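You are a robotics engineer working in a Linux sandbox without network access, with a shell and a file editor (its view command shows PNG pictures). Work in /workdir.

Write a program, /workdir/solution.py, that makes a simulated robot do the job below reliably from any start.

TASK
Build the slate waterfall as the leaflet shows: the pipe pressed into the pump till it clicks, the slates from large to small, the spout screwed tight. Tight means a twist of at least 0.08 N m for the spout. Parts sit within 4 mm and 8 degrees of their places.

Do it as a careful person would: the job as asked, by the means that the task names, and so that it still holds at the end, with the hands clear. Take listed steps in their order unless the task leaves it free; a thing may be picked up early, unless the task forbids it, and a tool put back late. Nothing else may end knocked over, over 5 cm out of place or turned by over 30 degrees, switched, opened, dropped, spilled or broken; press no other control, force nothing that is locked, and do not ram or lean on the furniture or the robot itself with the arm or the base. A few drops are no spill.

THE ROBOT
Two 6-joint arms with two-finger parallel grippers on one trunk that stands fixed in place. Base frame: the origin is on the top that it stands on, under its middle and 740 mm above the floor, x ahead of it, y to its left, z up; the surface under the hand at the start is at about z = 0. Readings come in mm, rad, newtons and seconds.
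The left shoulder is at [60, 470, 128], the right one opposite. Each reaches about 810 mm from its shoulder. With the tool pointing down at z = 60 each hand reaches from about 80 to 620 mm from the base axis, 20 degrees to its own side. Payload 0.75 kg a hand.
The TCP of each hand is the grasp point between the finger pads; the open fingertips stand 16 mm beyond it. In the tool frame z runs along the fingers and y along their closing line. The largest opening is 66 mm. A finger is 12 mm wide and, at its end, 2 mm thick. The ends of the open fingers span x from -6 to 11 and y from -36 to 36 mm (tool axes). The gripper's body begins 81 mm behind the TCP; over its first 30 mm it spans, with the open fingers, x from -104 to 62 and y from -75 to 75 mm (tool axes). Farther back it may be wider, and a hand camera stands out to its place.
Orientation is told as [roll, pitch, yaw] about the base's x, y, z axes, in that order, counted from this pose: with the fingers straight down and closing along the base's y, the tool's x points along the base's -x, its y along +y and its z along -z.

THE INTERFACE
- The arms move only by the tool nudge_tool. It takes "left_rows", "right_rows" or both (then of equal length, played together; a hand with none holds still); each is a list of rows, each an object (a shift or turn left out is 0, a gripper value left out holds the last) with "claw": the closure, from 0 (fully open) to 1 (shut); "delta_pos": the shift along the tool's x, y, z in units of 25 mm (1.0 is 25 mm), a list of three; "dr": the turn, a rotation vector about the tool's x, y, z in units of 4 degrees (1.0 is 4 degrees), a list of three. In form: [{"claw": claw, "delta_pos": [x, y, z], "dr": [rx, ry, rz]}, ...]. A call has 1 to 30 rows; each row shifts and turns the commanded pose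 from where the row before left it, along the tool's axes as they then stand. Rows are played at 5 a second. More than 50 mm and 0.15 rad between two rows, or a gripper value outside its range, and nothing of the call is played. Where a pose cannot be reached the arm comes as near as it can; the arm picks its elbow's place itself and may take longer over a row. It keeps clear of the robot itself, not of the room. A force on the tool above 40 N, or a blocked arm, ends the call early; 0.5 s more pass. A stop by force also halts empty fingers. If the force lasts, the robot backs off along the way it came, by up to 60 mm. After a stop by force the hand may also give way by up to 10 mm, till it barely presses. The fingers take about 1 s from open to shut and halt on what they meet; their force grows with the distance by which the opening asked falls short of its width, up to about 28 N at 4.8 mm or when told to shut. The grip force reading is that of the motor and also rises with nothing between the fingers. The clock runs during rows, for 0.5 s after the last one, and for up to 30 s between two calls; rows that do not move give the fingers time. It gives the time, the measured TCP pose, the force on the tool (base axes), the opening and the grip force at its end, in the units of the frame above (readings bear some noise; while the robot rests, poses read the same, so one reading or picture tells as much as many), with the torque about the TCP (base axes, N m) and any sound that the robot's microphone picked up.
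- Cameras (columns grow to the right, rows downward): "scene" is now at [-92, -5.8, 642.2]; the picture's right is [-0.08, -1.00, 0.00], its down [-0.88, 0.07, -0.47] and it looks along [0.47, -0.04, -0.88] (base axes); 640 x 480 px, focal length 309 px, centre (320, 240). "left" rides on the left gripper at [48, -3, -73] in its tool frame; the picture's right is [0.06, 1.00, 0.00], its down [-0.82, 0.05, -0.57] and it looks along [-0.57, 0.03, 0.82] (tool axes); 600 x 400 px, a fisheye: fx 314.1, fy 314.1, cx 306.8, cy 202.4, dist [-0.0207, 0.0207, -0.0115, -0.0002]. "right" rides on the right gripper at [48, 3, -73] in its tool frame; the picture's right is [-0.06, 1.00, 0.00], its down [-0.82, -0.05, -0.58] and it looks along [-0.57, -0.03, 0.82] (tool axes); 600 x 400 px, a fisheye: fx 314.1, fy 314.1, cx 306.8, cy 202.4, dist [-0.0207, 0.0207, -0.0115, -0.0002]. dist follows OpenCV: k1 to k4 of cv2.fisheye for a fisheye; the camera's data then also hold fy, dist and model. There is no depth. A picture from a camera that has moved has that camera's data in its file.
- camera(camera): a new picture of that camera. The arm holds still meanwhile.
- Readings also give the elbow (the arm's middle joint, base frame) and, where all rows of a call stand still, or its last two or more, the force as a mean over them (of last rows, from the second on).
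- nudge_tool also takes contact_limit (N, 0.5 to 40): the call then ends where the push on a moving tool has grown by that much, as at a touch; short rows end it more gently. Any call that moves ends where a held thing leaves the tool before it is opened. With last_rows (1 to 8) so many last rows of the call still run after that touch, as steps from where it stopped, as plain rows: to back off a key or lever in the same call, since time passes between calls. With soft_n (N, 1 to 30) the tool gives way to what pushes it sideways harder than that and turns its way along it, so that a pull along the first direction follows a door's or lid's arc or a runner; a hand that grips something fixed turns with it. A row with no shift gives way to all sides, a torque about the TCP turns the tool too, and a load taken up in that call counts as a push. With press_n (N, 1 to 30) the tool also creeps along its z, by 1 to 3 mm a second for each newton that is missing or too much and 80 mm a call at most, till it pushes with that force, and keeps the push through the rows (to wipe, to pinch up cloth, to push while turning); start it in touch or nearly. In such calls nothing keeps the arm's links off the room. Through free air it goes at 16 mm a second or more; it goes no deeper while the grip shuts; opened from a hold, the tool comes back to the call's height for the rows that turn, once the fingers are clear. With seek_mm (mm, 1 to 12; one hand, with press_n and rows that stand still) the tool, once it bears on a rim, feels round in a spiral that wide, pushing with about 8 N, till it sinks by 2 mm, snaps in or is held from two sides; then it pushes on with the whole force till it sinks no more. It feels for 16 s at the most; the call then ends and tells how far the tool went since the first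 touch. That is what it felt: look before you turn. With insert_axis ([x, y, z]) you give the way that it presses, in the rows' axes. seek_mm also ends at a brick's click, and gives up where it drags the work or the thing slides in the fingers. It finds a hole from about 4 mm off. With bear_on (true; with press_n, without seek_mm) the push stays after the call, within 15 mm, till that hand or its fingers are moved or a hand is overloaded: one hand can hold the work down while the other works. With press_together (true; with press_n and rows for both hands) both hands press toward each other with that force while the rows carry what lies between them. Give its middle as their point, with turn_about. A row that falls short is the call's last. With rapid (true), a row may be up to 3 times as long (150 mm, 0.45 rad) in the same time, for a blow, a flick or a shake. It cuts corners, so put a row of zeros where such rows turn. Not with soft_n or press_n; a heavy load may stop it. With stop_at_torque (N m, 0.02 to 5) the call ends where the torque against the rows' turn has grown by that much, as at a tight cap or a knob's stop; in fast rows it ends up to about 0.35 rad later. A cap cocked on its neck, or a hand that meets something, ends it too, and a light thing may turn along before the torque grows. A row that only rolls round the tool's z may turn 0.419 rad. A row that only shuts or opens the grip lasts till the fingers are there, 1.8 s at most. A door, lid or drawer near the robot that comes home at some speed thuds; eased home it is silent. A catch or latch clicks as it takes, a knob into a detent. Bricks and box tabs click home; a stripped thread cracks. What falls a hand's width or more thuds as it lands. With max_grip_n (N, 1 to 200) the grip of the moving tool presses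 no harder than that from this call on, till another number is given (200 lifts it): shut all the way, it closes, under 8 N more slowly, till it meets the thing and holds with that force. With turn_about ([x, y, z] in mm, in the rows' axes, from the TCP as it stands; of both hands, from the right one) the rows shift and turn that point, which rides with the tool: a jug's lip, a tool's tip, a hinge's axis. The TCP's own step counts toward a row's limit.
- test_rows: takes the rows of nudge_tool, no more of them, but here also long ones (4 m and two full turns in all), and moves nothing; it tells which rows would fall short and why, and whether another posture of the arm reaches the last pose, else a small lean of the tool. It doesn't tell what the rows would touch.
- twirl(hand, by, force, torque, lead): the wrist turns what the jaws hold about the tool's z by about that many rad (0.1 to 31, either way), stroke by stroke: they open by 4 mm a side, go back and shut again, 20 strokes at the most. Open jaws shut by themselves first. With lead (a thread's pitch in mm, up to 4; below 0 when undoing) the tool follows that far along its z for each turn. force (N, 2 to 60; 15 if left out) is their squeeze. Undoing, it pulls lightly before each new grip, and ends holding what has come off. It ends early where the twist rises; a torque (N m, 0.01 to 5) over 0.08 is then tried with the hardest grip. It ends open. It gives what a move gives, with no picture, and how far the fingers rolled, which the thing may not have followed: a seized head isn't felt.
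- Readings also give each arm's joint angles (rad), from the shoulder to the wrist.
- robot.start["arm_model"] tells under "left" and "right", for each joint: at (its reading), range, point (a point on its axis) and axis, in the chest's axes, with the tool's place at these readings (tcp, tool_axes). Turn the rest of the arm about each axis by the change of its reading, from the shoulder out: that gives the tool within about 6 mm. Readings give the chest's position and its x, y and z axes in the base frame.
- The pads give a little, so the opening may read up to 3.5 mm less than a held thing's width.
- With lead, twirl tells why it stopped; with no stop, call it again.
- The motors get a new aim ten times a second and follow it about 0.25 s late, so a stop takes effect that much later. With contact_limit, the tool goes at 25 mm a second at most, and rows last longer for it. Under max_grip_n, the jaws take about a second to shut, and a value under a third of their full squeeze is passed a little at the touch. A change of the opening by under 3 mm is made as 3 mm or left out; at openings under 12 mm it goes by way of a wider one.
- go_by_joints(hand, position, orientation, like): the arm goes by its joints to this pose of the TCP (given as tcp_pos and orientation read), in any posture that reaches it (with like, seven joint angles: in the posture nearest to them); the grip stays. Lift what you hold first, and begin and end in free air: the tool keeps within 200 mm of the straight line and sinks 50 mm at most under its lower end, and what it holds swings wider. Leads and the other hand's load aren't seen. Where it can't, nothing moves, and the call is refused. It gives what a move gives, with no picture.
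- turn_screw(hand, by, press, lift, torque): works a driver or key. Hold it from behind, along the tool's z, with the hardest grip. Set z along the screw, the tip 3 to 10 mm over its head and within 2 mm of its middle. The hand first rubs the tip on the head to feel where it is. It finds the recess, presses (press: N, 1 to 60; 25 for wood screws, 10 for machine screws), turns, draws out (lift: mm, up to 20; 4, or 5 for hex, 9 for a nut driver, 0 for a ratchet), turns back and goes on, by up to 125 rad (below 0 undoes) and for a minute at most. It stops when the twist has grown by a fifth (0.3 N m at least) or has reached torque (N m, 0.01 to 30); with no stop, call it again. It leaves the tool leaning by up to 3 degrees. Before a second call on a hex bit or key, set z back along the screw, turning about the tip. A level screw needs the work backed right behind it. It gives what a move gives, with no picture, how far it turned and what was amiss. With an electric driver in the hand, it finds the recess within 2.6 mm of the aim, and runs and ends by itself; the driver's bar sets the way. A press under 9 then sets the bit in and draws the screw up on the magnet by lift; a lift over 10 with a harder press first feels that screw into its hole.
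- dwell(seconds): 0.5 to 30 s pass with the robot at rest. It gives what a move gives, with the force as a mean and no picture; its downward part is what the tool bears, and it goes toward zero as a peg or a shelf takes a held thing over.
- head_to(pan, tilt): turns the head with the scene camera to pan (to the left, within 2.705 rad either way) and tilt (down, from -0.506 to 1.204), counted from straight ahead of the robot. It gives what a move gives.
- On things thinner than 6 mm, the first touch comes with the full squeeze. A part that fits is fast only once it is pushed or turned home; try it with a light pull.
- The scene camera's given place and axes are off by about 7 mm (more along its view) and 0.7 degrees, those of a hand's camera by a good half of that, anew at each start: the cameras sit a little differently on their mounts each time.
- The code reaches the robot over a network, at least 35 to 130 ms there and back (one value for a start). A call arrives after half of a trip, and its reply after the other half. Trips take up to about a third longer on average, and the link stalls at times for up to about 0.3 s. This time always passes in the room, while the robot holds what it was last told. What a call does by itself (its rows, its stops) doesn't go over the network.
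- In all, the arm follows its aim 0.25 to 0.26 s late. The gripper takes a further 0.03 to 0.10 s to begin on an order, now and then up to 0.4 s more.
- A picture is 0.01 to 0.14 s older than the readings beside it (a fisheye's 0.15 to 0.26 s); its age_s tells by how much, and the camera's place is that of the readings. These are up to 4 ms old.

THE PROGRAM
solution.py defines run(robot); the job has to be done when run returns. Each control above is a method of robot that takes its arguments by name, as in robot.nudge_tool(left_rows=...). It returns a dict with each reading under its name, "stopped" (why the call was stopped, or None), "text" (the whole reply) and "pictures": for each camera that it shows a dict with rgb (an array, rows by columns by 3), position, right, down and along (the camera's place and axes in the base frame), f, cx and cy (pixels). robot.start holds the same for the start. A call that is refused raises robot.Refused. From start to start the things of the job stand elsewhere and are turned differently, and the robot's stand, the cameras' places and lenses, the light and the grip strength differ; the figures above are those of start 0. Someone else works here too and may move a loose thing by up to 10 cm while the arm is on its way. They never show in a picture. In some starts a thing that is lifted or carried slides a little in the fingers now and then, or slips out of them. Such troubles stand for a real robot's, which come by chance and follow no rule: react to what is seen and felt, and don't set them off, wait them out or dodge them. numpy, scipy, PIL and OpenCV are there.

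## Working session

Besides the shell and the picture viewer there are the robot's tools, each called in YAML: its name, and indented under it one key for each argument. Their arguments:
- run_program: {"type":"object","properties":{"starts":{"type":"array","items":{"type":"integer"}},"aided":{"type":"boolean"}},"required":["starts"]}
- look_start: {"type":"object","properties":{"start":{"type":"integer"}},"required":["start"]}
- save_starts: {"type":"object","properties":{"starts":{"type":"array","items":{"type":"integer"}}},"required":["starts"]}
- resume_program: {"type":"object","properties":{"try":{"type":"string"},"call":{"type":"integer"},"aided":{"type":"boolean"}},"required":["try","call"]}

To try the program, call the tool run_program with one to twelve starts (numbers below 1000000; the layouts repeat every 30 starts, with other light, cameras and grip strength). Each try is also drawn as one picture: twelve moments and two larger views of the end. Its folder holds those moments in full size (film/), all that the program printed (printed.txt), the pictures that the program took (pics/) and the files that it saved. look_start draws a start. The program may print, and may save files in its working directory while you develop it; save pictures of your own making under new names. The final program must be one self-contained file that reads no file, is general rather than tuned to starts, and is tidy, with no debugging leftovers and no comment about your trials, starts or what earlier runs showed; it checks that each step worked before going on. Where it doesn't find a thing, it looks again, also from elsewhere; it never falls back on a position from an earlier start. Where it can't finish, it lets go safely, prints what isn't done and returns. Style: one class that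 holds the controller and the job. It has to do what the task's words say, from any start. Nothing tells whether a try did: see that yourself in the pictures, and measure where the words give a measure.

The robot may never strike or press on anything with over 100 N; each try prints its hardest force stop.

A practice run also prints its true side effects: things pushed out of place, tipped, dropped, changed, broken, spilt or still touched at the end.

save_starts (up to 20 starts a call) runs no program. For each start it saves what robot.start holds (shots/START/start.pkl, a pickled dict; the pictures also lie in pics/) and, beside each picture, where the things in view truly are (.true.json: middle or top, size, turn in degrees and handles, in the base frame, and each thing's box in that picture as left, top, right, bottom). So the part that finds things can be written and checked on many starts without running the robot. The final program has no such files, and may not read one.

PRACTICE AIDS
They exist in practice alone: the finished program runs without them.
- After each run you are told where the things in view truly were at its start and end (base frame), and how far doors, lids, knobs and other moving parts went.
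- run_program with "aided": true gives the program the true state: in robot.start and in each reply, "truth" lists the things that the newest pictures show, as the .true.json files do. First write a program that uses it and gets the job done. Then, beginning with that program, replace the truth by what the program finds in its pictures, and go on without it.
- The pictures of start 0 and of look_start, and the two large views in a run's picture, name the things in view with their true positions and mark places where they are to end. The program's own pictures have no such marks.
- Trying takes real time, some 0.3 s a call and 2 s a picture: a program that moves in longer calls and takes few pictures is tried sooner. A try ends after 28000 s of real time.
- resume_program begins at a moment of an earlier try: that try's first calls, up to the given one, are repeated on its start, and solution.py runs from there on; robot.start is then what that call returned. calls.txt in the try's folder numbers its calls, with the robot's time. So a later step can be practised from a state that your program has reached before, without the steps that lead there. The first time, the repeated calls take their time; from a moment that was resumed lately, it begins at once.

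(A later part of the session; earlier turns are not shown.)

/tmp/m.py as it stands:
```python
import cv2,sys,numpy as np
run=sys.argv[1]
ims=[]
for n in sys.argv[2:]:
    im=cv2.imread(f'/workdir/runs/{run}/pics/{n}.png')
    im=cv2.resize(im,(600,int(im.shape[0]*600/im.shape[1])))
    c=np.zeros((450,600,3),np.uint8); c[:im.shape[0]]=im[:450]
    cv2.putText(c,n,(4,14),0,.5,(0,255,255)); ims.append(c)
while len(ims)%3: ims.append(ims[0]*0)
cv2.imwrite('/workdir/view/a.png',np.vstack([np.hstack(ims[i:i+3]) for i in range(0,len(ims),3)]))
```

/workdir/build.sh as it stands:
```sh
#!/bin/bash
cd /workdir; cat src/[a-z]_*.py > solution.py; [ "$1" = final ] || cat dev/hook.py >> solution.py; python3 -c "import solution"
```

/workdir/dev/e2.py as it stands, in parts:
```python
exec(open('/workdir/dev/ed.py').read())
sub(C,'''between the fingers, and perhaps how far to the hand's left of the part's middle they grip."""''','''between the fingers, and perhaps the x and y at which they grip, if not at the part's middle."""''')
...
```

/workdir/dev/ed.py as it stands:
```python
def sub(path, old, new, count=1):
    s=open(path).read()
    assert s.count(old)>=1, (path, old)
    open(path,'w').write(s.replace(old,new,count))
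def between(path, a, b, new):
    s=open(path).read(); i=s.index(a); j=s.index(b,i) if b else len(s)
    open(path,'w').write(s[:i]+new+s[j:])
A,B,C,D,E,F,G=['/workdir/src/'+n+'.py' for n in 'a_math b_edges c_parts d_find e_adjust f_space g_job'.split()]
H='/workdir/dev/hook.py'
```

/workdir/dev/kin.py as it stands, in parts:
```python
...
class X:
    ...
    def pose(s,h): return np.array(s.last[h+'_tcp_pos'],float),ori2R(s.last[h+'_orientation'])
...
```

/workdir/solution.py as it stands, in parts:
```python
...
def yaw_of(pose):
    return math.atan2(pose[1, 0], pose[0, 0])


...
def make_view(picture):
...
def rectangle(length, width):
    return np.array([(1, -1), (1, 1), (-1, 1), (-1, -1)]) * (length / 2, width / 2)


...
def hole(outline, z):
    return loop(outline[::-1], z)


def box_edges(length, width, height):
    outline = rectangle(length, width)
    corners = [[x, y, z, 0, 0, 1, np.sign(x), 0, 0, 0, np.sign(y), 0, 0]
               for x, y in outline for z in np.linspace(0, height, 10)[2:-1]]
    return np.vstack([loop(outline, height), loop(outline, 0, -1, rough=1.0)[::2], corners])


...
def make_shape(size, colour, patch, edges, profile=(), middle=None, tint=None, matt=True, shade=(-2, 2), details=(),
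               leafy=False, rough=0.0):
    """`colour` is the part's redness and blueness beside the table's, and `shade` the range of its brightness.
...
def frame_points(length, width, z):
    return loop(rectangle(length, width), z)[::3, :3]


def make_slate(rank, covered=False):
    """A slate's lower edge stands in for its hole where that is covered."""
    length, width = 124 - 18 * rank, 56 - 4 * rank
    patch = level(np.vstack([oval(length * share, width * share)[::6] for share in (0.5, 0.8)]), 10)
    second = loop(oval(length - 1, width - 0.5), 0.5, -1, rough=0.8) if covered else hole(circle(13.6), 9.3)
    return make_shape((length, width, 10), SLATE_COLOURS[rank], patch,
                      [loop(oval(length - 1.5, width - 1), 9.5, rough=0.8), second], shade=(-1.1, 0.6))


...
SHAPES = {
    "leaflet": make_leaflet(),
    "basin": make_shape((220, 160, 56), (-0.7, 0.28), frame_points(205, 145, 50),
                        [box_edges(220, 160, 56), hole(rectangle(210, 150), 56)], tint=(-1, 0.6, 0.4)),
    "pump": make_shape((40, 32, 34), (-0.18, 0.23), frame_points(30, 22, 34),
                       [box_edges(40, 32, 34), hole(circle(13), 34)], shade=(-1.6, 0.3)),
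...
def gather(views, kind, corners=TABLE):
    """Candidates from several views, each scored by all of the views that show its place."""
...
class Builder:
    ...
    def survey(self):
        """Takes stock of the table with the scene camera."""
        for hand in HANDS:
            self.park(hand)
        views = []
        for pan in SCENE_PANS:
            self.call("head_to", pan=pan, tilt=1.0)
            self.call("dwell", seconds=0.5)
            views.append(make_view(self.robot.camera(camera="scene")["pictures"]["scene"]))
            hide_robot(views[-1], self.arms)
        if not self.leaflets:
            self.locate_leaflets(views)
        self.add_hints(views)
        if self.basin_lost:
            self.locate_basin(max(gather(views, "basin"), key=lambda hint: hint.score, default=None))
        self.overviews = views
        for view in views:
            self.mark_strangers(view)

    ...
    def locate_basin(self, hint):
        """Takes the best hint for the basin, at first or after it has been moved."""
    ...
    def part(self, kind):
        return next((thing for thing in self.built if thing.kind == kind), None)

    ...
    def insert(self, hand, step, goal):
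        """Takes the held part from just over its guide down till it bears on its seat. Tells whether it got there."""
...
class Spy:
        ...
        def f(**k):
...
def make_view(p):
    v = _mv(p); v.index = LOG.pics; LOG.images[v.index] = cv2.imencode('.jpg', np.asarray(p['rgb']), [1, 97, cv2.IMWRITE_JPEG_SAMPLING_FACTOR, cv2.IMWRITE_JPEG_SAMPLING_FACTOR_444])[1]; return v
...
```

```bash
cd /workdir; cut -c1-260 runs/091_start373/log.txt | head -90
```

```text
1490 survey -> leaflets [array([523.2, 109.8]), array([ 527.5, -784.1]), array([ 335.1, 1018.4])] spout(138,-275)0.90 cup(355,-631)0.56 spacer(497,644)0.55 pump(242,323)0.52 spacer(615,645)0.51 spacer(465,645)0.50 spacer(650,644)0.49 cup(294,-618)0.47 middle(3
1544 calibrated right [0.41, 0.25, 0.32, 0.35, 0.19, 0.33, 0.3, 0.24, 0.29] [-0.2 -0.   0.4  0.2  1.   0.5] [ 1.1  3.5 -5.1]
1555 measure -> pipe seen True #51 sup 0.81 rel (0.0 -0.1 25.7 y-0.0 t0.7)
1555 measure -> deck seen True #66 sup 0.94 rel (0.2 0.7 45.1 y-0.2 t0.3)
1555 measure -> spacer seen True #67 sup 0.91 rel (0.6 1.2 148.7 y-0.0 t0.7)
1555 inspect -> right basin (201.8 77.1 0.0 y18.6 t0.0)
1555 region [[-15.0, -515.0], [685.0, 185.0]]
1561 loose [('spout', '(138.2 -274.8 0.0 y0.0 t0.0)', 0.9), ('fallen smallest slate', '(476.8 -415.5 0.0 y41.9 t0.0)', 0.62)]
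1561 install ======== smallest slate
1561 landed -> False
1572 resolve -> True fallen smallest slate #183
1572 confirm -> True right fallen smallest slate (476.8 -415.3 -0.0 y-138.5 t0.0) 1.85 #182
1572 drag fallen smallest slate right lean 18 w 0 cost 6.4 from (476.8 -415.3 -0.0 y41.5 t0.0) to (500.7 -394.1 -0.0 y41.5 t0.0)
1583 closely fallen smallest slate joint #184 0.89 alone #185 0.94  moved [ 0.5 -0.1  1.5] [ 0.   0.  -0.1]
1597 drag -> 76:-0.6,-1.0,-0.9|2 66:-0.2,0.3,-0.8|2 58:-0.6,0.3,-0.1|3 51:-0.6,0.1,-0.5|2 45:0.0,0.0,-0.6|3 40:-0.3,-0.2,-0.4|2 36:-2.2,-0.2,-2.4|1 36:-1.7,0.5,-1.8|-0 36:-1.7,0.5,-0.7|1 36:0.0,-0.4,0.2|0 36:-0.5,-0.3,-0.6|-0
1603 confirm -> False right fallen smallest slate (500.7 -394.1 1.5 y-138.5 t0.0) 1.85 #187
1612 resolve -> True smallest slate #303
1612 confirm -> True right smallest slate (495.5 -400.1 0.0 y-50.9 t0.0) 1.77 #302
1612 pick smallest slate right lean 24 w 40 cost 2.4 from (495.5 -400.1 0.0 y-50.9 t0.0) to (202.8 78.5 163.0 y108.6 t0.0)
1621 closely smallest slate joint #303 0.73 alone #305 0.89 ALONE moved [-0.9 -0.6  0.2] [0.  0.  1.6]
1629 steps 49:-0.7,-0.6,-1.0|3 39:-0.8,0.8,-0.8|2 31:-0.6,-0.7,-0.8|3 24:-0.1,-0.8,-1.3|2 18:0.7,0.6,-0.3|1 13:0.2,0.8,-0.0|2 9:-0.1,0.3,0.7|1
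1635 check_hold -> #307 sup 0.75 moved [ 0.4 -0.5  0.2] [ 0.1 -0.8  0.5] at (493.5 -400.0 99.2 y-48.8 t0.7) w39.1
1635 pick -> width 39.1
1635 place right
1646 check_hold -> #308 sup 0.76 moved [-0.  0. -0.] [-0.  0.  0.] at (202.3 79.2 207.5 y108.9 t0.2) w39.1
1646 fit#309 check_guide basin sup 0.97 seen 0.29 n62 moved [ 0.  -0.4 -0.4] [0. 0. 0.]
1646 fit#310 check_guide pipe sup 0.56 seen 0.07 n7 moved [-0.  -0.1  0. ] [0. 0. 0.]
1650 lower -> 198:-0.1,-0.2,-2.6|2 192:0.3,0.1,-1.9|3 187:0.4,0.4,-1.0|2 183:0.5,-0.2,0.4|1 180:0.5,-0.0,-1.5|2
1654 enter -> True after 4 steps: 179:-0.1,-0.7,-0.4|-4 176:0.1,-0.3,-2.4|1 172:-0.2,-0.0,1.2|1 170:0.3,-1.0,0.0|2
1656 lower -> CONTACT 164:-0.4,0.3,-0.8|9 161:-0.5,-0.2,2.2|2 158:-0.2,0.7,5.3|9
1656 insert -> True rel (0.6 0.0 0.3 y0.1 t0.5)
1671 measure -> pipe seen True #320 sup 0.90 rel (0.0 -0.1 26.0 y-0.0 t0.6)
1671 measure -> deck seen True #335 sup 0.93 rel (0.2 0.8 45.3 y-0.2 t0.6)
1671 measure -> smallest slate seen True #350 sup 0.98 rel (0.6 1.1 163.6 y89.2 t0.9)
1671 inspect -> right basin (201.9 77.1 0.0 y18.7 t0.0)
1671 review -> None
1671 install ======== spout
1671 landed -> False
1677 confirm -> True right spout (136.1 -270.1 0.0 y0.0 t0.0) 1.95 #357
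1677 pick spout right lean 24 w 25 cost 0.7 from (136.1 -270.1 0.0 y-15.0 t0.0) to (202.9 78.4 180.0 y78.7 t0.0)
1697 closely spout joint #358 0.78 alone #360 0.82  moved [-0.7 -1.2  1.2] [0. 0. 0.]
1705 steps 50:-0.9,0.1,0.0|2 40:-0.6,-0.4,-0.7|1 32:0.3,-0.4,-0.8|2 25:-0.8,0.1,-0.2|1 19:-0.0,0.3,0.5|2 14:0.3,-0.2,1.0|2 10:0.1,-0.6,-0.1|1
1711 check_hold -> #362 sup 0.90 moved [ 0.  -0.8  0.1] [-0. -0. -0.] at (134.8 -272.1 99.4 y-15.1 t0.2) w23.9
1711 pick -> width 23.9
1711 place right
1719 check_hold -> #367 sup 0.87 moved [ 0.   0.  -0.6] [ 0.2 -0.  -0. ] at (203.9 79.3 206.5 y78.7 t0.4) w23.9
1719 fit#368 check_guide basin sup 0.97 seen 0.29 n62 moved [-0.2 -0.2 -0.1] [0.  0.  0.1]
1719 fit#369 check_guide pipe sup 0.79 seen 0.25 n27 moved [-0.3 -0.1 -0. ] [0. 0. 0.]
1723 lower -> 208:0.5,0.1,-2.6|2 202:-0.3,0.3,-1.8|2 197:0.4,0.0,-1.1|2 193:-0.3,-0.6,-1.0|2 190:0.5,-0.7,-5.9|1
1726 enter -> True after 4 steps: 189:-0.3,-1.6,-3.7|-3 186:-0.1,1.0,0.8|-1 182:-0.2,-1.0,0.6|2 180:0.6,0.7,0.3|5
1728 lower -> CONTACT 178:0.4,0.2,1.8|0 175:0.6,1.1,4.8|7
1728 insert -> True rel (1.2 -0.4 4.8 y0.1 t0.4)
1743 measure -> deck seen True #375 sup 0.93 rel (0.2 0.8 45.2 y-0.1 t0.5)
1743 measure -> smallest slate seen True #386 sup 0.95 rel (0.7 0.7 163.7 y88.8 t1.0)
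1743 measure -> spout seen True #399 sup 0.87 rel (1.2 1.2 180.2 y60.0 t0.4)
1743 inspect -> right basin (201.8 77.0 0.0 y18.7 t0.0)
1743 review -> None
1833 calibrated left [0.31, 0.4, 0.36, 0.2, 0.3, 0.47, 0.27, 0.29, 0.3] [ 0.2  0.3  0.3 -1.   0.3  1.9] [  2.8   1.3 -10. ]
1845 measure -> deck seen True #451 sup 0.90 rel (-0.0 0.5 45.4 y-0.2 t0.1)
1845 measure -> smallest slate seen True #464 sup 0.93 rel (0.2 0.2 164.1 y88.4 t0.4)
1845 measure -> spout seen True #478 sup 0.86 rel (0.5 0.3 180.6 y60.0 t0.3)
1845 inspect -> left basin (202.1 76.6 -0.1 y18.4 t0.0)
1845 plan_regrip -> left lean 24 w 25 cost 2.9 from (202.5 77.1 180.6 y-71.6 t0.3) to False
1852 closely spout joint #479 0.91 alone #482 0.91  moved [ 0.  -0.1 -0. ] [0. 0. 0.]
1891 stroke -> 2 6 9 4 6 6 4 5 9 6 4 1 6 7 3 4 3 4 5 3 @60
1904 steps 185:-0.2,-0.3,-0.3|2 183:0.2,-0.2,1.5|1 183:-0.2,-0.4,1.4|1 183:0.1,-0.1,1.4|-0
1932 steps 183:-0.3,-0.1,1.4|5 183:-0.3,-0.1,1.3|4 183:-0.4,0.0,1.3|2 183:-0.4,-0.2,1.3|9 183:-0.3,-0.1,1.2|8 183:-0.5,-0.2,1.2|8 183:-0.6,-0.0,1.2|7 .. 183:-0.1,0.1,0.8|3 183:-0.1,0.2,0.8|2 183:-0.1,0.2,0.7|1 183:-0.1,0.1,0.7|3 183:-0.2,0.1,0.8|2
1933 stroke -> 4 5 6 0 5 1 2 1 2 1 1 2 2 4 7 -1 5 2 -2 3 2 4 4 1 4 @60
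1945 steps 185:0.1,-0.0,-0.2|1 183:0.3,-0.0,0.2|0
1971 steps 183:0.3,0.1,0.0|-3 183:0.3,-0.0,0.0|-1 183:0.2,-0.0,0.1|-3 183:0.2,-0.0,0.1|-2 183:0.1,-0.0,0.1|-2 183:0.1,-0.0,0.2|-3 183:0.1,-0.0,0.2|0 .. 183:-0.0,0.2,-0.7|1 183:0.1,0.1,-0.6|-3 183:0.1,0.2,-0.5|-4 183:0.1,0.1,-0.3|-4 183:0.2,0.0,-0.2|-1
1973 stroke -> 5 4 4 1 3 1 7 2 5 2 5 5 6 3 2 2 4 -2 0 5 4 5 -2 5 @60
1985 steps 185:-0.0,-0.6,1.5|2 183:-0.0,-0.1,2.8|3 183:0.3,-0.0,0.9|2
2011 steps 183:0.3,-0.1,0.7|4 183:0.3,-0.1,0.6|3 183:0.1,-0.1,0.6|2 183:0.1,-0.1,0.5|0 183:-0.0,-0.2,0.5|2 183:-0.1,-0.1,0.4|1 183:-0.2,-0.1,0.4|1 .. 183:-0.4,-0.0,0.0|0 183:-0.3,-0.1,-0.1|-1 183:-0.2,-0.2,-0.1|2 183:-0.3,-0.0,-0.2|-2 183:-0.3,-0.0,-0.2|-0
2013 stroke -> 6 4 2 -1 4 6 4 2 4 0 5 2 7 -0 4 1 1 3 1 1 2 3 2 2 @60
2025 steps 185:0.3,-0.9,0.5|2 183:0.4,-0.1,1.5|2 183:-0.6,-0.6,0.6|1
2050 steps 183:-0.6,-0.3,0.4|5 183:-0.6,-0.4,0.4|4 183:-0.6,-0.3,0.3|3 183:-0.6,-0.3,0.3|1 183:-0.7,-0.2,0.3|0 183:-0.7,-0.2,0.2|0 183:-0.7,-0.2,0.2|-1 .. 183:-0.0,0.3,-0.1|-0 183:-0.0,0.2,-0.1|-3 183:0.1,0.1,-0.2|-1 183:0.1,0.2,-0.1|-3 183:0.1,0.1,-0.1|-1
2051 stroke -> 3 2 3 3 1 5 -0 5 2 1 2 4 5 3 5 4 -0 -2 5 1 4 2 @60
2063 steps 185:-0.1,-0.3,0.6|2 183:0.1,-0.2,-0.2|1
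2088 steps 183:0.2,-0.4,-0.7|-2 183:0.1,-0.4,-0.7|-0 183:-0.0,-0.2,-0.7|-2 183:-0.0,0.7,-0.7|-4 183:0.1,0.5,-0.6|-4 183:-0.0,0.4,-0.4|-3 183:-0.0,0.3,-0.3|-2 .. 183:-0.0,-0.1,-0.1|-0 183:-0.0,0.0,-0.2|-2 183:-0.0,0.0,-0.1|-1 183:-0.1,0.1,-0.1|-1 183:-0.2,0.1,-
2090 stroke -> 4 3 2 6 6 2 3 2 3 5 4 3 6 -0 4 3 1 4 6 5 3 4 @60
2101 steps 185:0.1,-0.3,0.5|1 183:0.1,0.1,1.2|2
2129 steps 183:-0.0,0.1,0.2|1 183:-0.0,-0.0,0.2|2 183:0.1,0.1,0.1|1 183:0.1,0.2,0.2|-1 183:-0.1,0.5,0.2|-2 183:0.4,-0.4,0.1|-1 183:0.4,-0.4,0.2|-1 .. 183:-0.0,-0.1,-0.4|-2 183:-0.0,-0.2,-0.4|-1 183:-0.0,-0.2,-0.4|-2 183:-0.1,0.1,-0.3|-4 183:-0.0,0.3,-0.2|-4
2131 stroke -> 2 2 3 8 0 2 2 3 1 4 4 3 3 5 1 4 4 4 2 4 4 13 7 10 15 18 @60
2143 steps 185:0.5,-0.3,0.9|2 183:0.1,-0.6,-0.5|2
2147 steps 183:-0.4,0.3,-0.6|-4 183:-0.1,0.7,-0.5|-6
2148 stroke -> 18 17 @2
2159 tighten -> True
2170 measure -> deck seen True #488 sup 0.90 rel (-0.1 0.4 45.4 y-0.2 t0.1)
2170 measure -> smallest slate seen True #497 sup 0.90 rel (0.4 0.2 164.0 y86.8 t0.4)
2170 measure -> spout seen True #510 sup 0.87 rel (0.0 0.2 175.5 y60.0 t0.4)
```

View /workdir/runs/091_start373/film.png

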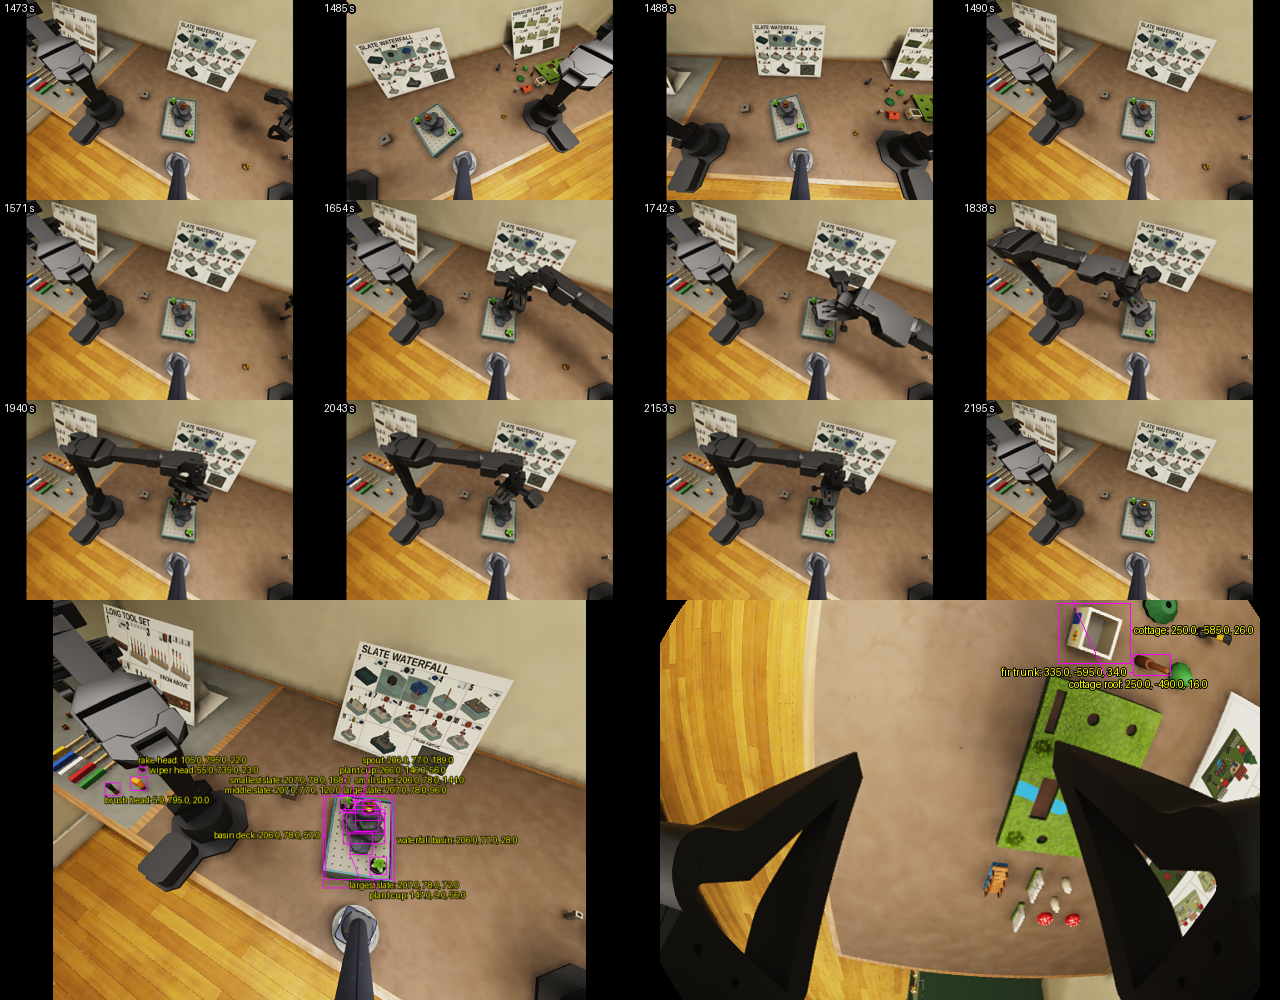

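```bash
cd /workdir; grep -H "TROUBLE" runs/*/log.txt | grep -i basin | cut -c1-160 | head -30; echo; grep -h "TROUBLE" runs/0[6-9]*/log.txt | sed 's/^ *[0-9]* //' | sort | uniq -c | sort -rn | head -40
```

```text
runs/020_start60/log.txt:  85 TROUBLE in inspect the basin isn't where it was
runs/040_start62/log.txt:2098 TROUBLE in inspect the basin isn't where it was
runs/040_start62/log.txt:2142 TROUBLE in inspect the basin isn't where it was
runs/040_start62/log.txt:2160 TROUBLE in inspect the basin isn't where it was
runs/040_start62/log.txt:2279 TROUBLE in inspect the basin isn't where it was
runs/040_start65/log.txt:1936 TROUBLE in inspect the basin isn't where it was
runs/042_start74/log.txt:1714 TROUBLE in inspect the basin isn't where it was
runs/042_start81/log.txt: 101 TROUBLE in inspect the basin isn't where it was
runs/042_start81/log.txt:1427 TROUBLE in inspect the basin isn't where it was
runs/049_start107/log.txt: 172 TROUBLE in fetch the right hand's views of the basin don't agree
runs/049_start107/log.txt: 229 TROUBLE in confirm the right hand's views of the basin don't agree
runs/049_start107/log.txt: 274 TROUBLE in confirm the right hand's views of the basin don't agree
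runs/049_start107/log.txt: 319 TROUBLE in confirm the right hand's views of the basin don't agree
runs/049_start107/log.txt: 364 TROUBLE in confirm the right hand's views of the basin don't agree
runs/049_start107/log.txt: 409 TROUBLE in confirm the right hand's views of the basin don't agree
runs/049_start107/log.txt: 454 TROUBLE in confirm the right hand's views of the basin don't agree
runs/049_start97/log.txt: 551 TROUBLE in confirm the right hand's views of the basin don't agree
runs/049_start97/log.txt: 603 TROUBLE in confirm the right hand's views of the basin don't agree
runs/049_start97/log.txt: 654 TROUBLE in confirm the right hand's views of the basin don't agree
runs/049_start97/log.txt: 707 TROUBLE in confirm the right hand's views of the basin don't agree
runs/049_start97/log.txt: 758 TROUBLE in confirm the right hand's views of the basin don't agree
runs/049_start97/log.txt: 810 TROUBLE in confirm the right hand's views of the basin don't agree
runs/049_start97/log.txt: 862 TROUBLE in confirm the right hand's views of the basin don't agree
runs/051_start135/log.txt: 620 TROUBLE in confirm the right hand's views of the basin don't agree
runs/051_start135/log.txt: 663 TROUBLE in confirm the right hand's views of the basin don't agree
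runs/051_start135/log.txt: 705 TROUBLE in confirm the right hand's views of the basin don't agree
runs/051_start135/log.txt: 747 TROUBLE in confirm the right hand's views of the basin don't agree
runs/051_start135/log.txt: 789 TROUBLE in confirm the right hand's views of the basin don't agree
runs/051_start135/log.txt: 832 TROUBLE in confirm the right hand's views of the basin don't agree
runs/090_start373/log.txt:1490 TROUBLE in survey the basin wasn't found

      6 TROUBLE in pick the pump isn't where it was
      5 TROUBLE in fetch no spout was found
      5 TROUBLE in complete the spout sits off its place
      5 TROUBLE in complete the spout is loose
      4 TROUBLE in pick the cup isn't where it was
      4 TROUBLE in fetch no spacer was found
      3 TROUBLE in stroke the fingers didn't get the spout
      3 TROUBLE in place the pump doesn't go into its place
      3 TROUBLE in pick the right arm was stopped: stopped in row 9 (right hand): the held thing left the tool; the commanded pose is now the measured one
      3 TROUBLE in pick the right arm was stopped: stopped in row 8 (right hand): the held thing left the tool; the commanded pose is now the measured one
      3 TROUBLE in pick the left arm was stopped: stopped in row 7 (left hand): the held thing left the tool; the commanded pose is now the measured one
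      3 TROUBLE in pick the largest slate isn't where it was
      3 TROUBLE in fetch no small slate was found
      2 TROUBLE in pick the right arm was stopped: stopped in row 6 (right hand): the held thing left the tool; the commanded pose is now the measured one
      2 TROUBLE in pick the left arm was stopped: stopped in row 9 (left hand): the held thing left the tool; the commanded pose is now the measured one
      2 TROUBLE in pick the left arm was stopped: stopped in row 6 (left hand): the held thing left the tool; the commanded pose is now the measured one
      2 TROUBLE in pick the fingers didn't get the large slate
      2 TROUBLE in pick the fingers didn't get the deck
      2 TROUBLE in pick the fallen pump isn't where it was
      2 TROUBLE in pick the deck isn't where it was
      1 TROUBLE in survey the basin wasn't found
      1 TROUBLE in stroke the right arm was stopped: stopped in row 2 (right hand): the held thing left the tool; the commanded pose is now the measured one
      1 TROUBLE in stroke the right arm was stopped: stopped in row 1 (right hand): the held thing left the tool; the commanded pose is now the measured one
      1 TROUBLE in place the spout lies askew in the fingers
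      1 TROUBLE in place the smallest slate doesn't go into its place
      1 TROUBLE in place the right arm was stopped: stopped in row 9 (right hand): the held thing left the tool; the commanded pose is now the measured one
      1 TROUBLE in place the right arm finds no way with the cup
      1 TROUBLE in place the pump lies askew in the fingers
      1 TROUBLE in place the pipe lies askew in the fingers
      1 TROUBLE in pick the spacer isn't where it was
      1 TROUBLE in pick the right arm was stopped: stopped in row 7 (right hand): the held thing left the tool; the commanded pose is now the measured one
      1 TROUBLE in pick the right arm was stopped: stopped in row 5 (right hand): the held thing left the tool; the commanded pose is now the measured one
      1 TROUBLE in pick the right arm finds no way to the spacer
      1 TROUBLE in pick the right arm can't reach its goal
      1 TROUBLE in pick the right arm can't reach along its line
      1 TROUBLE in pick the middle slate isn't where it was
      1 TROUBLE in pick the left arm was stopped: stopped in row 8 (left hand): the held thing left the tool; the commanded pose is now the measured one
      1 TROUBLE in pick the jacket isn't where it was
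      1 TROUBLE in pick the fingers didn't get the middle slate
      1 TROUBLE in pick the fingers didn't get the largest slate
```

```bash
cd /workdir; ./build.sh final; cat > /tmp/t2.py <<'EOF'
import sys,json,time,glob; sys.path.insert(0,'/workdir')
from solution import *
np.set_printoptions(precision=1,suppress=True)
SHAPES["covered basin"]=make_shape((220,160,56),(-0.16,0.14),frame_points(192,132,52),[SHAPES["basin"].edges],tint=(-1,0.6,0.4),shade=(-0.4,0.9))
def load(n):
    p=json.load(open(n[:-4]+'.json')); p['rgb']=cv2.imread(n)[...,::-1]
    return make_view(p)
for run in sorted(glob.glob('/workdir/runs/0[789]*'))[-45:]:
    fs=sorted(glob.glob(run+'/pics/*_scene.png'),key=lambda f:int(f.split('/')[-1].split('_')[0]))
    if len(fs)<7 and '091' not in run: continue
    first=[load(f) for f in fs[1:4]]; last=[load(f) for f in fs[-3:]]
    out=[]
    for vs,k in ((first,'basin'),(last,'basin'),(last,'covered basin')):
        hs=sorted(gather(vs,k),key=lambda h:-h.score)[:2]
        out.append([(h.pose[:2,3].round().tolist(),round(math.degrees(yaw_of(h.pose))%180),round(float(h.score),2)) for h in hs])
    print(run[-12:],fs[-1].split('/')[-1],out[0][:1],'|',out[1][:1],'|',out[2])
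EOF
timeout 200 python3 /tmp/t2.py
```

```text
079_start339 849_scene.png [([304.0, 54.0], 154, 0.56)] | [([292.0, 92.0], 64, 0.24)] | [([303.0, 57.0], 154, 0.56), ([547.0, 185.0], 10, 0.24)]
079_start341 477_scene.png [([317.0, 111.0], 93, 0.98)] | [([309.0, 109.0], 94, 0.48)] | [([314.0, 110.0], 94, 0.88), ([556.0, -641.0], 91, 0.41)]
079_start342 1185_scene.png [([303.0, -11.0], 90, 0.93)] | [([304.0, -14.0], 90, 0.37)] | [([304.0, -14.0], 90, 0.73), ([570.0, 69.0], 1, 0.29)]
082_start337 215_scene.png [([221.0, 185.0], 157, 0.92)] | [([221.0, 185.0], 157, 0.93)] | [([588.0, 79.0], 179, 0.31), ([557.0, -545.0], 90, 0.31)]
082_start344 1348_scene.png [([310.0, 16.0], 91, 0.65)] | [([313.0, 16.0], 92, 0.55)] | [([313.0, 17.0], 92, 0.73), ([7.0, 620.0], 90, 0.29)]
082_start345 151_scene.png [([380.0, 245.0], 91, 0.72)] | [([380.0, 245.0], 91, 0.72)] | [([537.0, -450.0], 90, 0.4), ([376.0, 450.0], 85, 0.26)]
082_start346 1147_scene.png [([320.0, 88.0], 92, 0.95)] | [([322.0, 86.0], 92, 0.57)] | [([322.0, 86.0], 92, 0.9), ([543.0, -626.0], 90, 0.32)]
082_start347 079_scene.png [([310.0, 150.0], 88, 0.68)] | [([310.0, 150.0], 88, 0.67)] | [([529.0, -535.0], 90, 0.34), ([528.0, -665.0], 89, 0.3)]
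082_start349 1199_scene.png [([376.0, 36.0], 0, 0.94)] | [([381.0, 33.0], 0, 0.38)] | [([381.0, 33.0], 0, 0.83), ([590.0, 213.0], 16, 0.28)]
082_start350 1354_scene.png [([264.0, 9.0], 92, 0.93)] | [([260.0, 2.0], 92, 0.47)] | [([260.0, 2.0], 92, 0.82), ([481.0, 105.0], 91, 0.3)]
083_start351 1598_scene.png [([268.0, 71.0], 87, 0.94)] | [([267.0, 69.0], 87, 0.51)] | [([269.0, 72.0], 87, 0.9), ([496.0, -37.0], 89, 0.33)]
083_start352 080_scene.png [([316.0, 71.0], 11, 0.98)] | [([316.0, 71.0], 11, 0.98)] | [([569.0, 158.0], 1, 0.25), ([5.0, 635.0], 90, 0.24)]
083_start355 1138_scene.png [([338.0, 73.0], 84, 0.92)] | [([338.0, 79.0], 84, 0.38)] | [([338.0, 79.0], 84, 0.73), ([535.0, -642.0], 89, 0.32)]
083_start356 1006_scene.png [([307.0, -5.0], 91, 0.92)] | [([306.0, -9.0], 90, 0.52)] | [([306.0, -9.0], 90, 0.82), ([547.0, -82.0], 90, 0.31)]
083_start358 1197_scene.png [([260.0, 135.0], 6, 0.95)] | [([257.0, 129.0], 6, 0.4)] | [([260.0, 132.0], 6, 0.94), ([552.0, -543.0], 91, 0.37)]
088_start364 1253_scene.png [([336.0, -41.0], 1, 0.56)] | [([336.0, -41.0], 0, 0.3)] | [([334.0, -41.0], 0, 0.62), ([582.0, -112.0], 1, 0.29)]
088_start365 1851_scene.png [([324.0, 135.0], 95, 0.82)] | [([324.0, 135.0], 95, 0.35)] | [([324.0, 135.0], 94, 0.39), ([560.0, -649.0], 90, 0.38)]
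088_start366 164_scene.png [([335.0, 196.0], 107, 0.96)] | [([335.0, 196.0], 107, 0.96)] | [([555.0, -561.0], 90, 0.34), ([584.0, -531.0], 0, 0.3)]
089_start367 165_scene.png [([214.0, 178.0], 157, 0.85)] | [([214.0, 178.0], 157, 0.86)] | [([583.0, 76.0], 0, 0.31), ([555.0, 241.0], 91, 0.28)]
089_start368 955_scene.png [([327.0, -36.0], 93, 0.92)] | [([326.0, -34.0], 92, 0.46)] | [([326.0, -34.0], 92, 0.83), ([525.0, 586.0], 0, 0.26)]
089_start371 482_scene.png [([310.0, 98.0], 93, 0.98)] | [([303.0, 101.0], 93, 0.51)] | [([310.0, 99.0], 93, 0.87), ([544.0, -650.0], 91, 0.4)]
089_start373 2520_scene.png [([202.0, 84.0], 19, 0.99)] | [([163.0, 98.0], 109, 0.22)] | [([202.0, 84.0], 19, 0.88), ([553.0, -630.0], 91, 0.41)]
091_start373 1292_scene.png [([163.0, 98.0], 109, 0.22)] | [([163.0, 98.0], 109, 0.22)] | [([202.0, 84.0], 19, 0.87), ([553.0, -631.0], 91, 0.4)]
```

```bash
cd /workdir; python3 - <<'EOF'
exec(open('/workdir/dev/ed.py').read())
sub(C, '''    "basin": make_shape((220, 160, 56), (-0.7, 0.28), frame_points(205, 145, 50),
                        [box_edges(220, 160, 56), hole(rectangle(210, 150), 56)], tint=(-1, 0.6, 0.4)),
''', '''    "basin": make_basin((-0.7, 0.28), frame_points(205, 145, 50), (-2, 2)),
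    "covered basin": make_basin((-0.16, 0.14), frame_points(192, 132, 52), (-0.4, 0.9)),
''')
sub(C, '''def make_slate(rank''', '''def make_basin(colour, patch, shade):
    return make_shape((220, 160, 56), colour, patch, [box_edges(220, 160, 56), hole(rectangle(210, 150), 56)],
                      tint=(-1, 0.6, 0.4), shade=shade)


def make_slate(rank''')
sub(G, '''            self.locate_basin(max(gather(views, "basin"), key=lambda hint: hint.score, default=None))
''', '''            hints = gather(views, "covered basin" if self.part("deck") else "basin")
            self.locate_basin(max(hints, key=lambda hint: hint.score, default=None))
''')
EOF
./build.sh final; diff final_088.py solution.py; awk 'length>120' solution.py | wc -l; python3 -m pyflakes solution.py 2>&1 | head
```

```text
487a488,492
> def make_basin(colour, patch, shade):
>     return make_shape((220, 160, 56), colour, patch, [box_edges(220, 160, 56), hole(rectangle(210, 150), 56)],
>                       tint=(-1, 0.6, 0.4), shade=shade)
> 
> 
496a502,509
> def make_on_edge(slate):
>     """A slate that has come to rest on its long edge."""
>     length, width, _ = slate.size
>     back = [loop(oval(length - 1.5, width - 1), 0.5, -1, rough=0.8), loop(circle(13.6)[::-1], 0.7, -1)]
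>     patch = np.c_[np.zeros(len(slate.patch)), slate.patch[:, :2] + (0, width / 2)]
>     return make_fallen(slate, width / 2, spin=math.pi / 2, edges=back, patch=patch, symmetry=2)
> 
> 
537,538c550,551
<     "basin": make_shape((220, 160, 56), (-0.7, 0.28), frame_points(205, 145, 50),
<                         [box_edges(220, 160, 56), hole(rectangle(210, 150), 56)], tint=(-1, 0.6, 0.4)),
---
>     "basin": make_basin((-0.7, 0.28), frame_points(205, 145, 50), (-2, 2)),
>     "covered basin": make_basin((-0.16, 0.14), frame_points(192, 132, 52), (-0.4, 0.9)),
562,570c575,585
< FALLEN = {"fallen pipe": make_fallen(SHAPES["held pipe"], 6, patch=frame_points(140, 7, 6)),
<           "fallen cup": make_fallen(SHAPES["cup"], 19), "tipped cup": make_fallen(SHAPES["cup"], 20, slope=0.19),
<           "fallen spacer": make_fallen(SHAPES["spacer"], 12, edges=[loop(circle(14.4)[::-1], 0, -1)], symmetry=2),
<           **{name: make_fallen(SHAPES["spout"], height, slope, edges=[loop(circle(8.5)[::-1], 0, -1)],
<                                profile=[(6.3, 16, 5, 23)])
<              for name, height, slope in (("fallen spout", 12.5, 0), ("tipped spout", 11, -0.3))},
<           "fallen pump": make_fallen(SHAPES["pump"], 16, spin=math.pi / 2, patch=frame_points(24, 30, 32)),
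<           "tipped pump": make_fallen(SHAPES["pump"], 20, patch=frame_points(24, 22, 40)),
<           "upturned pump": make_fallen(SHAPES["pump"], 17, -math.pi / 2, patch=frame_points(30, 22, 34), symmetry=2)}
---
> ON_SIDE = {"fallen pipe": make_fallen(SHAPES["held pipe"], 6, patch=frame_points(140, 7, 6)),
>            "fallen cup": make_fallen(SHAPES["cup"], 19), "tipped cup": make_fallen(SHAPES["cup"], 20, slope=0.19),
>            "fallen spacer": make_fallen(SHAPES["spacer"], 12, edges=[loop(circle(14.4)[::-1], 0, -1)], symmetry=2),
>            **{name: make_fallen(SHAPES["spout"], height, slope, edges=[loop(circle(8.5)[::-1], 0, -1)],
>                                 profile=[(6.3, 16, 5, 23)])
>               for name, height, slope in (("fallen spout", 12.5, 0), ("tipped spout", 11, -0.3))},
>            "fallen pump": make_fallen(SHAPES["pump"], 16, spin=math.pi / 2, patch=frame_points(24, 30, 32)),
>            "tipped pump": make_fallen(SHAPES["pump"], 20, patch=frame_points(24, 22, 40)),
>            "upturned pump": make_fallen(SHAPES["pump"], 17, -math.pi / 2, patch=frame_points(30, 22, 34), symmetry=2)}
> ON_EDGE = {f"fallen {name}": make_on_edge(SHAPES[name]) for name in SLATES}
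> FALLEN = {**ON_SIDE, **ON_EDGE}
612c627
<             for name, (tip, depth, x, squeeze) in zip([*FALLEN, "leaning spout"], (
---
>             for name, (tip, depth, x, squeeze) in zip([*ON_SIDE, "leaning spout"], (
624a640,641
> PRODS = {name: make_hold(0.7 * shape.size[2], 6, [(heading, 0, -21) for heading in range(-90, 91, 30)])
>          for name, shape in ON_EDGE.items()}
642c659
<     return kind if kind in KIT else kind.split()[-1]
---
>     return kind if kind in KIT else kind.split(maxsplit=1)[-1]
1309c1326,1327
<             self.locate_basin(max(gather(views, "basin"), key=lambda hint: hint.score, default=None))
---
>             hints = gather(views, "covered basin" if self.part("deck") else "basin")
>             self.locate_basin(max(hints, key=lambda hint: hint.score, default=None))
1709a1728,1757
>     def plan_move(self, thing, step):
>         """The best next move with a thing, and whether that takes it straight to its place."""
>         if thing.kind in ON_EDGE:
>             return self.plan_topple(thing), False
>         plan = self.plan_direct(thing, step)
>         if plan and plan.cost < 7:
>             return plan, True
>         relay = self.plan_relay(thing, step)
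>         if plan and (relay is None or plan.cost < relay.cost + 2):
>             return plan, True
>         return relay or step.kind in SLATES and self.plan_drag(thing), False
> 
>     def plan_topple(self, slate):
>         """A push with the shut fingertips that lays a slate flat from its edge, toward the side with more room."""
>         boxes, others, push = self.obstacles(), self.obstacles(slate), upright(32, 0)
>         length, width = SHAPES[slate.kind].size[1:]
> 
>         def cost(hand, grip, stance):
>             landing = apply(stance, level(rectangle(width, length) + (width / 2 + 5, 0), 5))
>             return (self.access(hand, slate.kind, stance, grip, TRAVEL_HEIGHT, boxes, False)
>                     + self.access(hand, slate.kind, stance @ push, grip, TRAVEL_HEIGHT, others, False)
>                     + self.crowding(slate, stance @ push, grip) + max(0, 15 - gaps(landing, 0, others).min()))
> 
>         plan = self.cheapest(PRODS[slate.kind], lambda hand, grip: min(
>             ((cost(hand, grip, stance), stance) for stance in stances(slate.kind, slate.pose)),
>             key=lambda option: option[0]))
>         if plan:
>             plan.end = plan.start @ push
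>         return plan
> 
1790c1838
<         """Hooks the shut fingertips into a slate's hole and pulls it over the table."""
---
>         """Moves a slate over the table with the shut fingertips: pulls it by its hole, or pushes it off its edge."""
1795c1843
<                 raise RuntimeError(f"the {slate.kind} doesn't follow the pull")
---
>                 raise RuntimeError(f"the {slate.kind} doesn't follow the fingers")
2174,2180c2222
<             plan = self.plan_direct(thing, step)
<             direct = plan is not None and plan.cost < 7
<             if not direct:
<                 relay = self.plan_relay(thing, step)
<                 direct = plan is not None and (relay is None or plan.cost < relay.cost + 2)
<                 plan = plan if direct else relay
<             plan = plan or step.kind in SLATES and self.plan_drag(thing)
---
>             plan, direct = self.plan_move(thing, step)
2269c2311
<         below them, where it may also lie on its side."""
---
>         below them, where it may also lie on its side or stand on its edge."""
2286c2328,2329
<             region = np.clip(point[:2] + [[-250], [250]], *TABLE)
---
>             reach = 350 if kind in SLATES else 250
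>             region = np.clip(point[:2] + [[-reach], [reach]], *TABLE)
0
python3.13: No module named pyflakes
```

View /workdir/runs/089_start369/film.png

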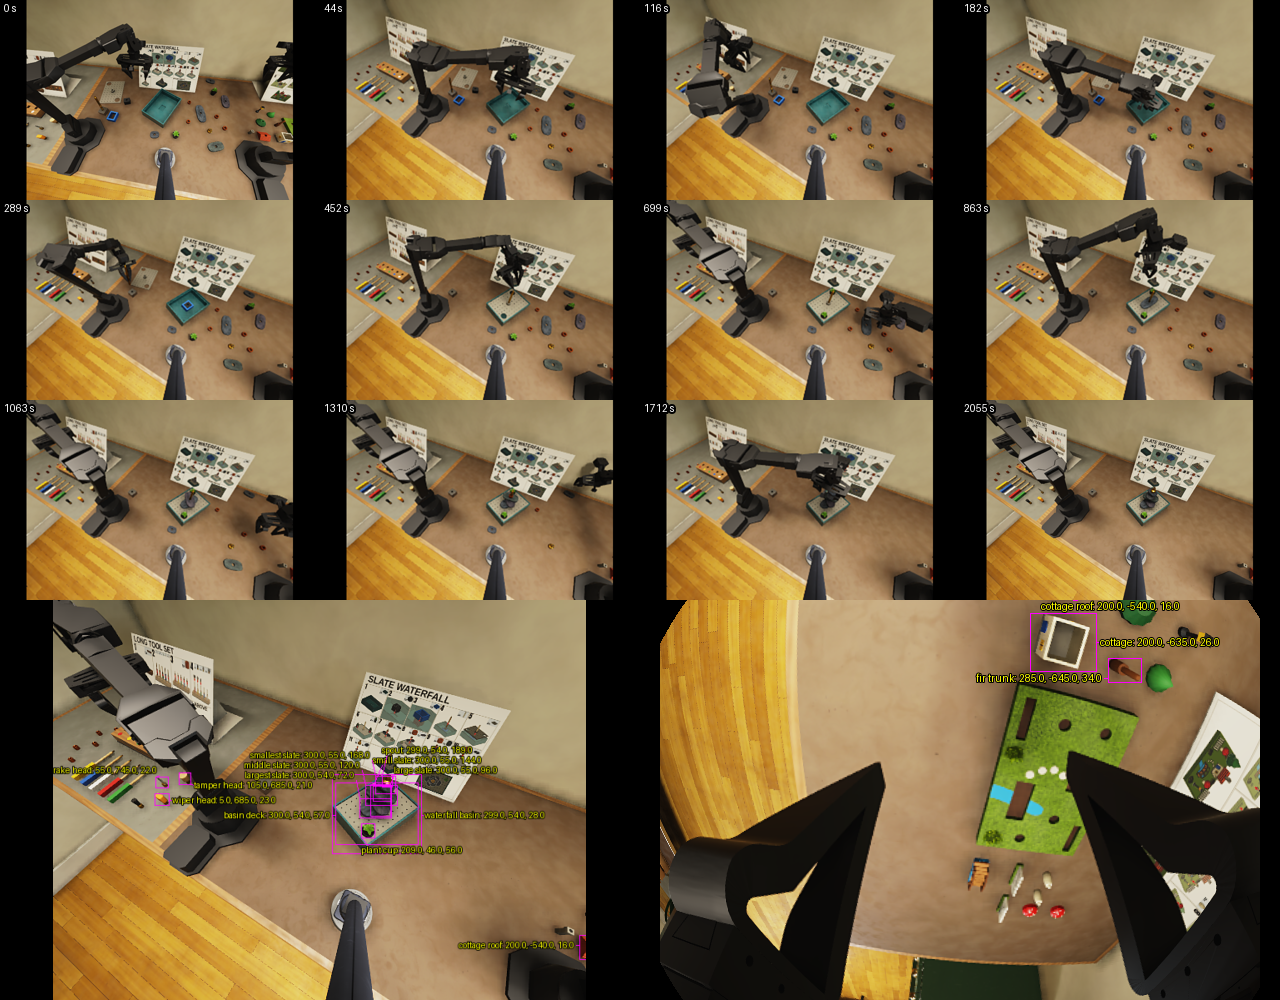

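```bash
cd /workdir; python3 - <<'EOF'
L=[l.split() for l in open('runs/089_start369/calls.txt') if l[0].isdigit()]
L=[(int(l[0]),float(l[1]),l[3],' '.join(l[4:])) for l in L]
print([l for l in L if l[3]][:5])
for i,l in enumerate(L[:-3]):
    if l[2]=='go_by_joints' and L[i+1][2]!='dwell' and l[1]<1650:
        print(l[0],l[1],' '.join('%s:%.1f'%(m[2][:2],m[1]-n[1]) for n,m in zip(L[i-9:i+5],L[i-8:i+6])))
EOF
head -3 runs/089_start369/calls.txt
```

```text
[]
1095 1052.9 te:0.1 nu:5.0 nu:1.8 go:0.8 dw:1.1 ca:0.0 nu:1.1 nu:1.8 go:0.8 nu:5.4 dw:1.1 ca:0.1 nu:3.1 dw:1.0
1127 1098.9 dw:1.1 ca:0.0 nu:5.9 go:0.8 dw:1.1 ca:0.0 nu:0.9 nu:1.6 go:0.7 nu:1.6 dw:1.1 ca:0.1 nu:0.8 nu:0.9
1489 1359.4 nu:1.0 nu:2.1 nu:3.8 nu:1.6 dw:1.1 ca:0.1 nu:7.0 nu:1.4 go:0.8 nu:6.4 dw:1.1 ca:0.1 nu:4.6 dw:1.1
1 5.4 s nudge_tool
2 9.6 s nudge_tool
3 11.0 s head_to
```

```bash
cd /workdir; R=089_start369; grep camera runs/$R/calls.txt | awk '{print NR, $0}' > /tmp/cams.txt; ls runs/$R/pics/*.png | xargs -n1 basename | sed 's/.png//' | sort -n | grep -v '^000' > /tmp/pics.txt; paste /tmp/cams.txt /tmp/pics.txt | awk '($3>1035 && $3<1125) || ($3>1325 && $3<1395)' | tee /tmp/sel.txt; python3 /tmp/m.py $R $(awk '{print $6}' /tmp/sel.txt | tail -18)
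```

```text
105 1092 1049.2 s camera	1146_right
106 1098 1059.5 s camera	1152_right
107 1101 1063.8 s camera	1156_right
108 1107 1075.0 s camera	1162_right
109 1120 1087.9 s camera	1175_right
110 1124 1095.7 s camera	1179_right
111 1130 1101.7 s camera	1185_right
128 1471 1327.0 s camera	1530_right
129 1475 1334.8 s camera	1534_right
130 1486 1350.2 s camera	1545_right
131 1492 1367.0 s camera	1551_left
132 1495 1372.8 s camera	1554_left
133 1498 1379.9 s camera	1558_left
134 1503 1387.3 s camera	1563_left
```

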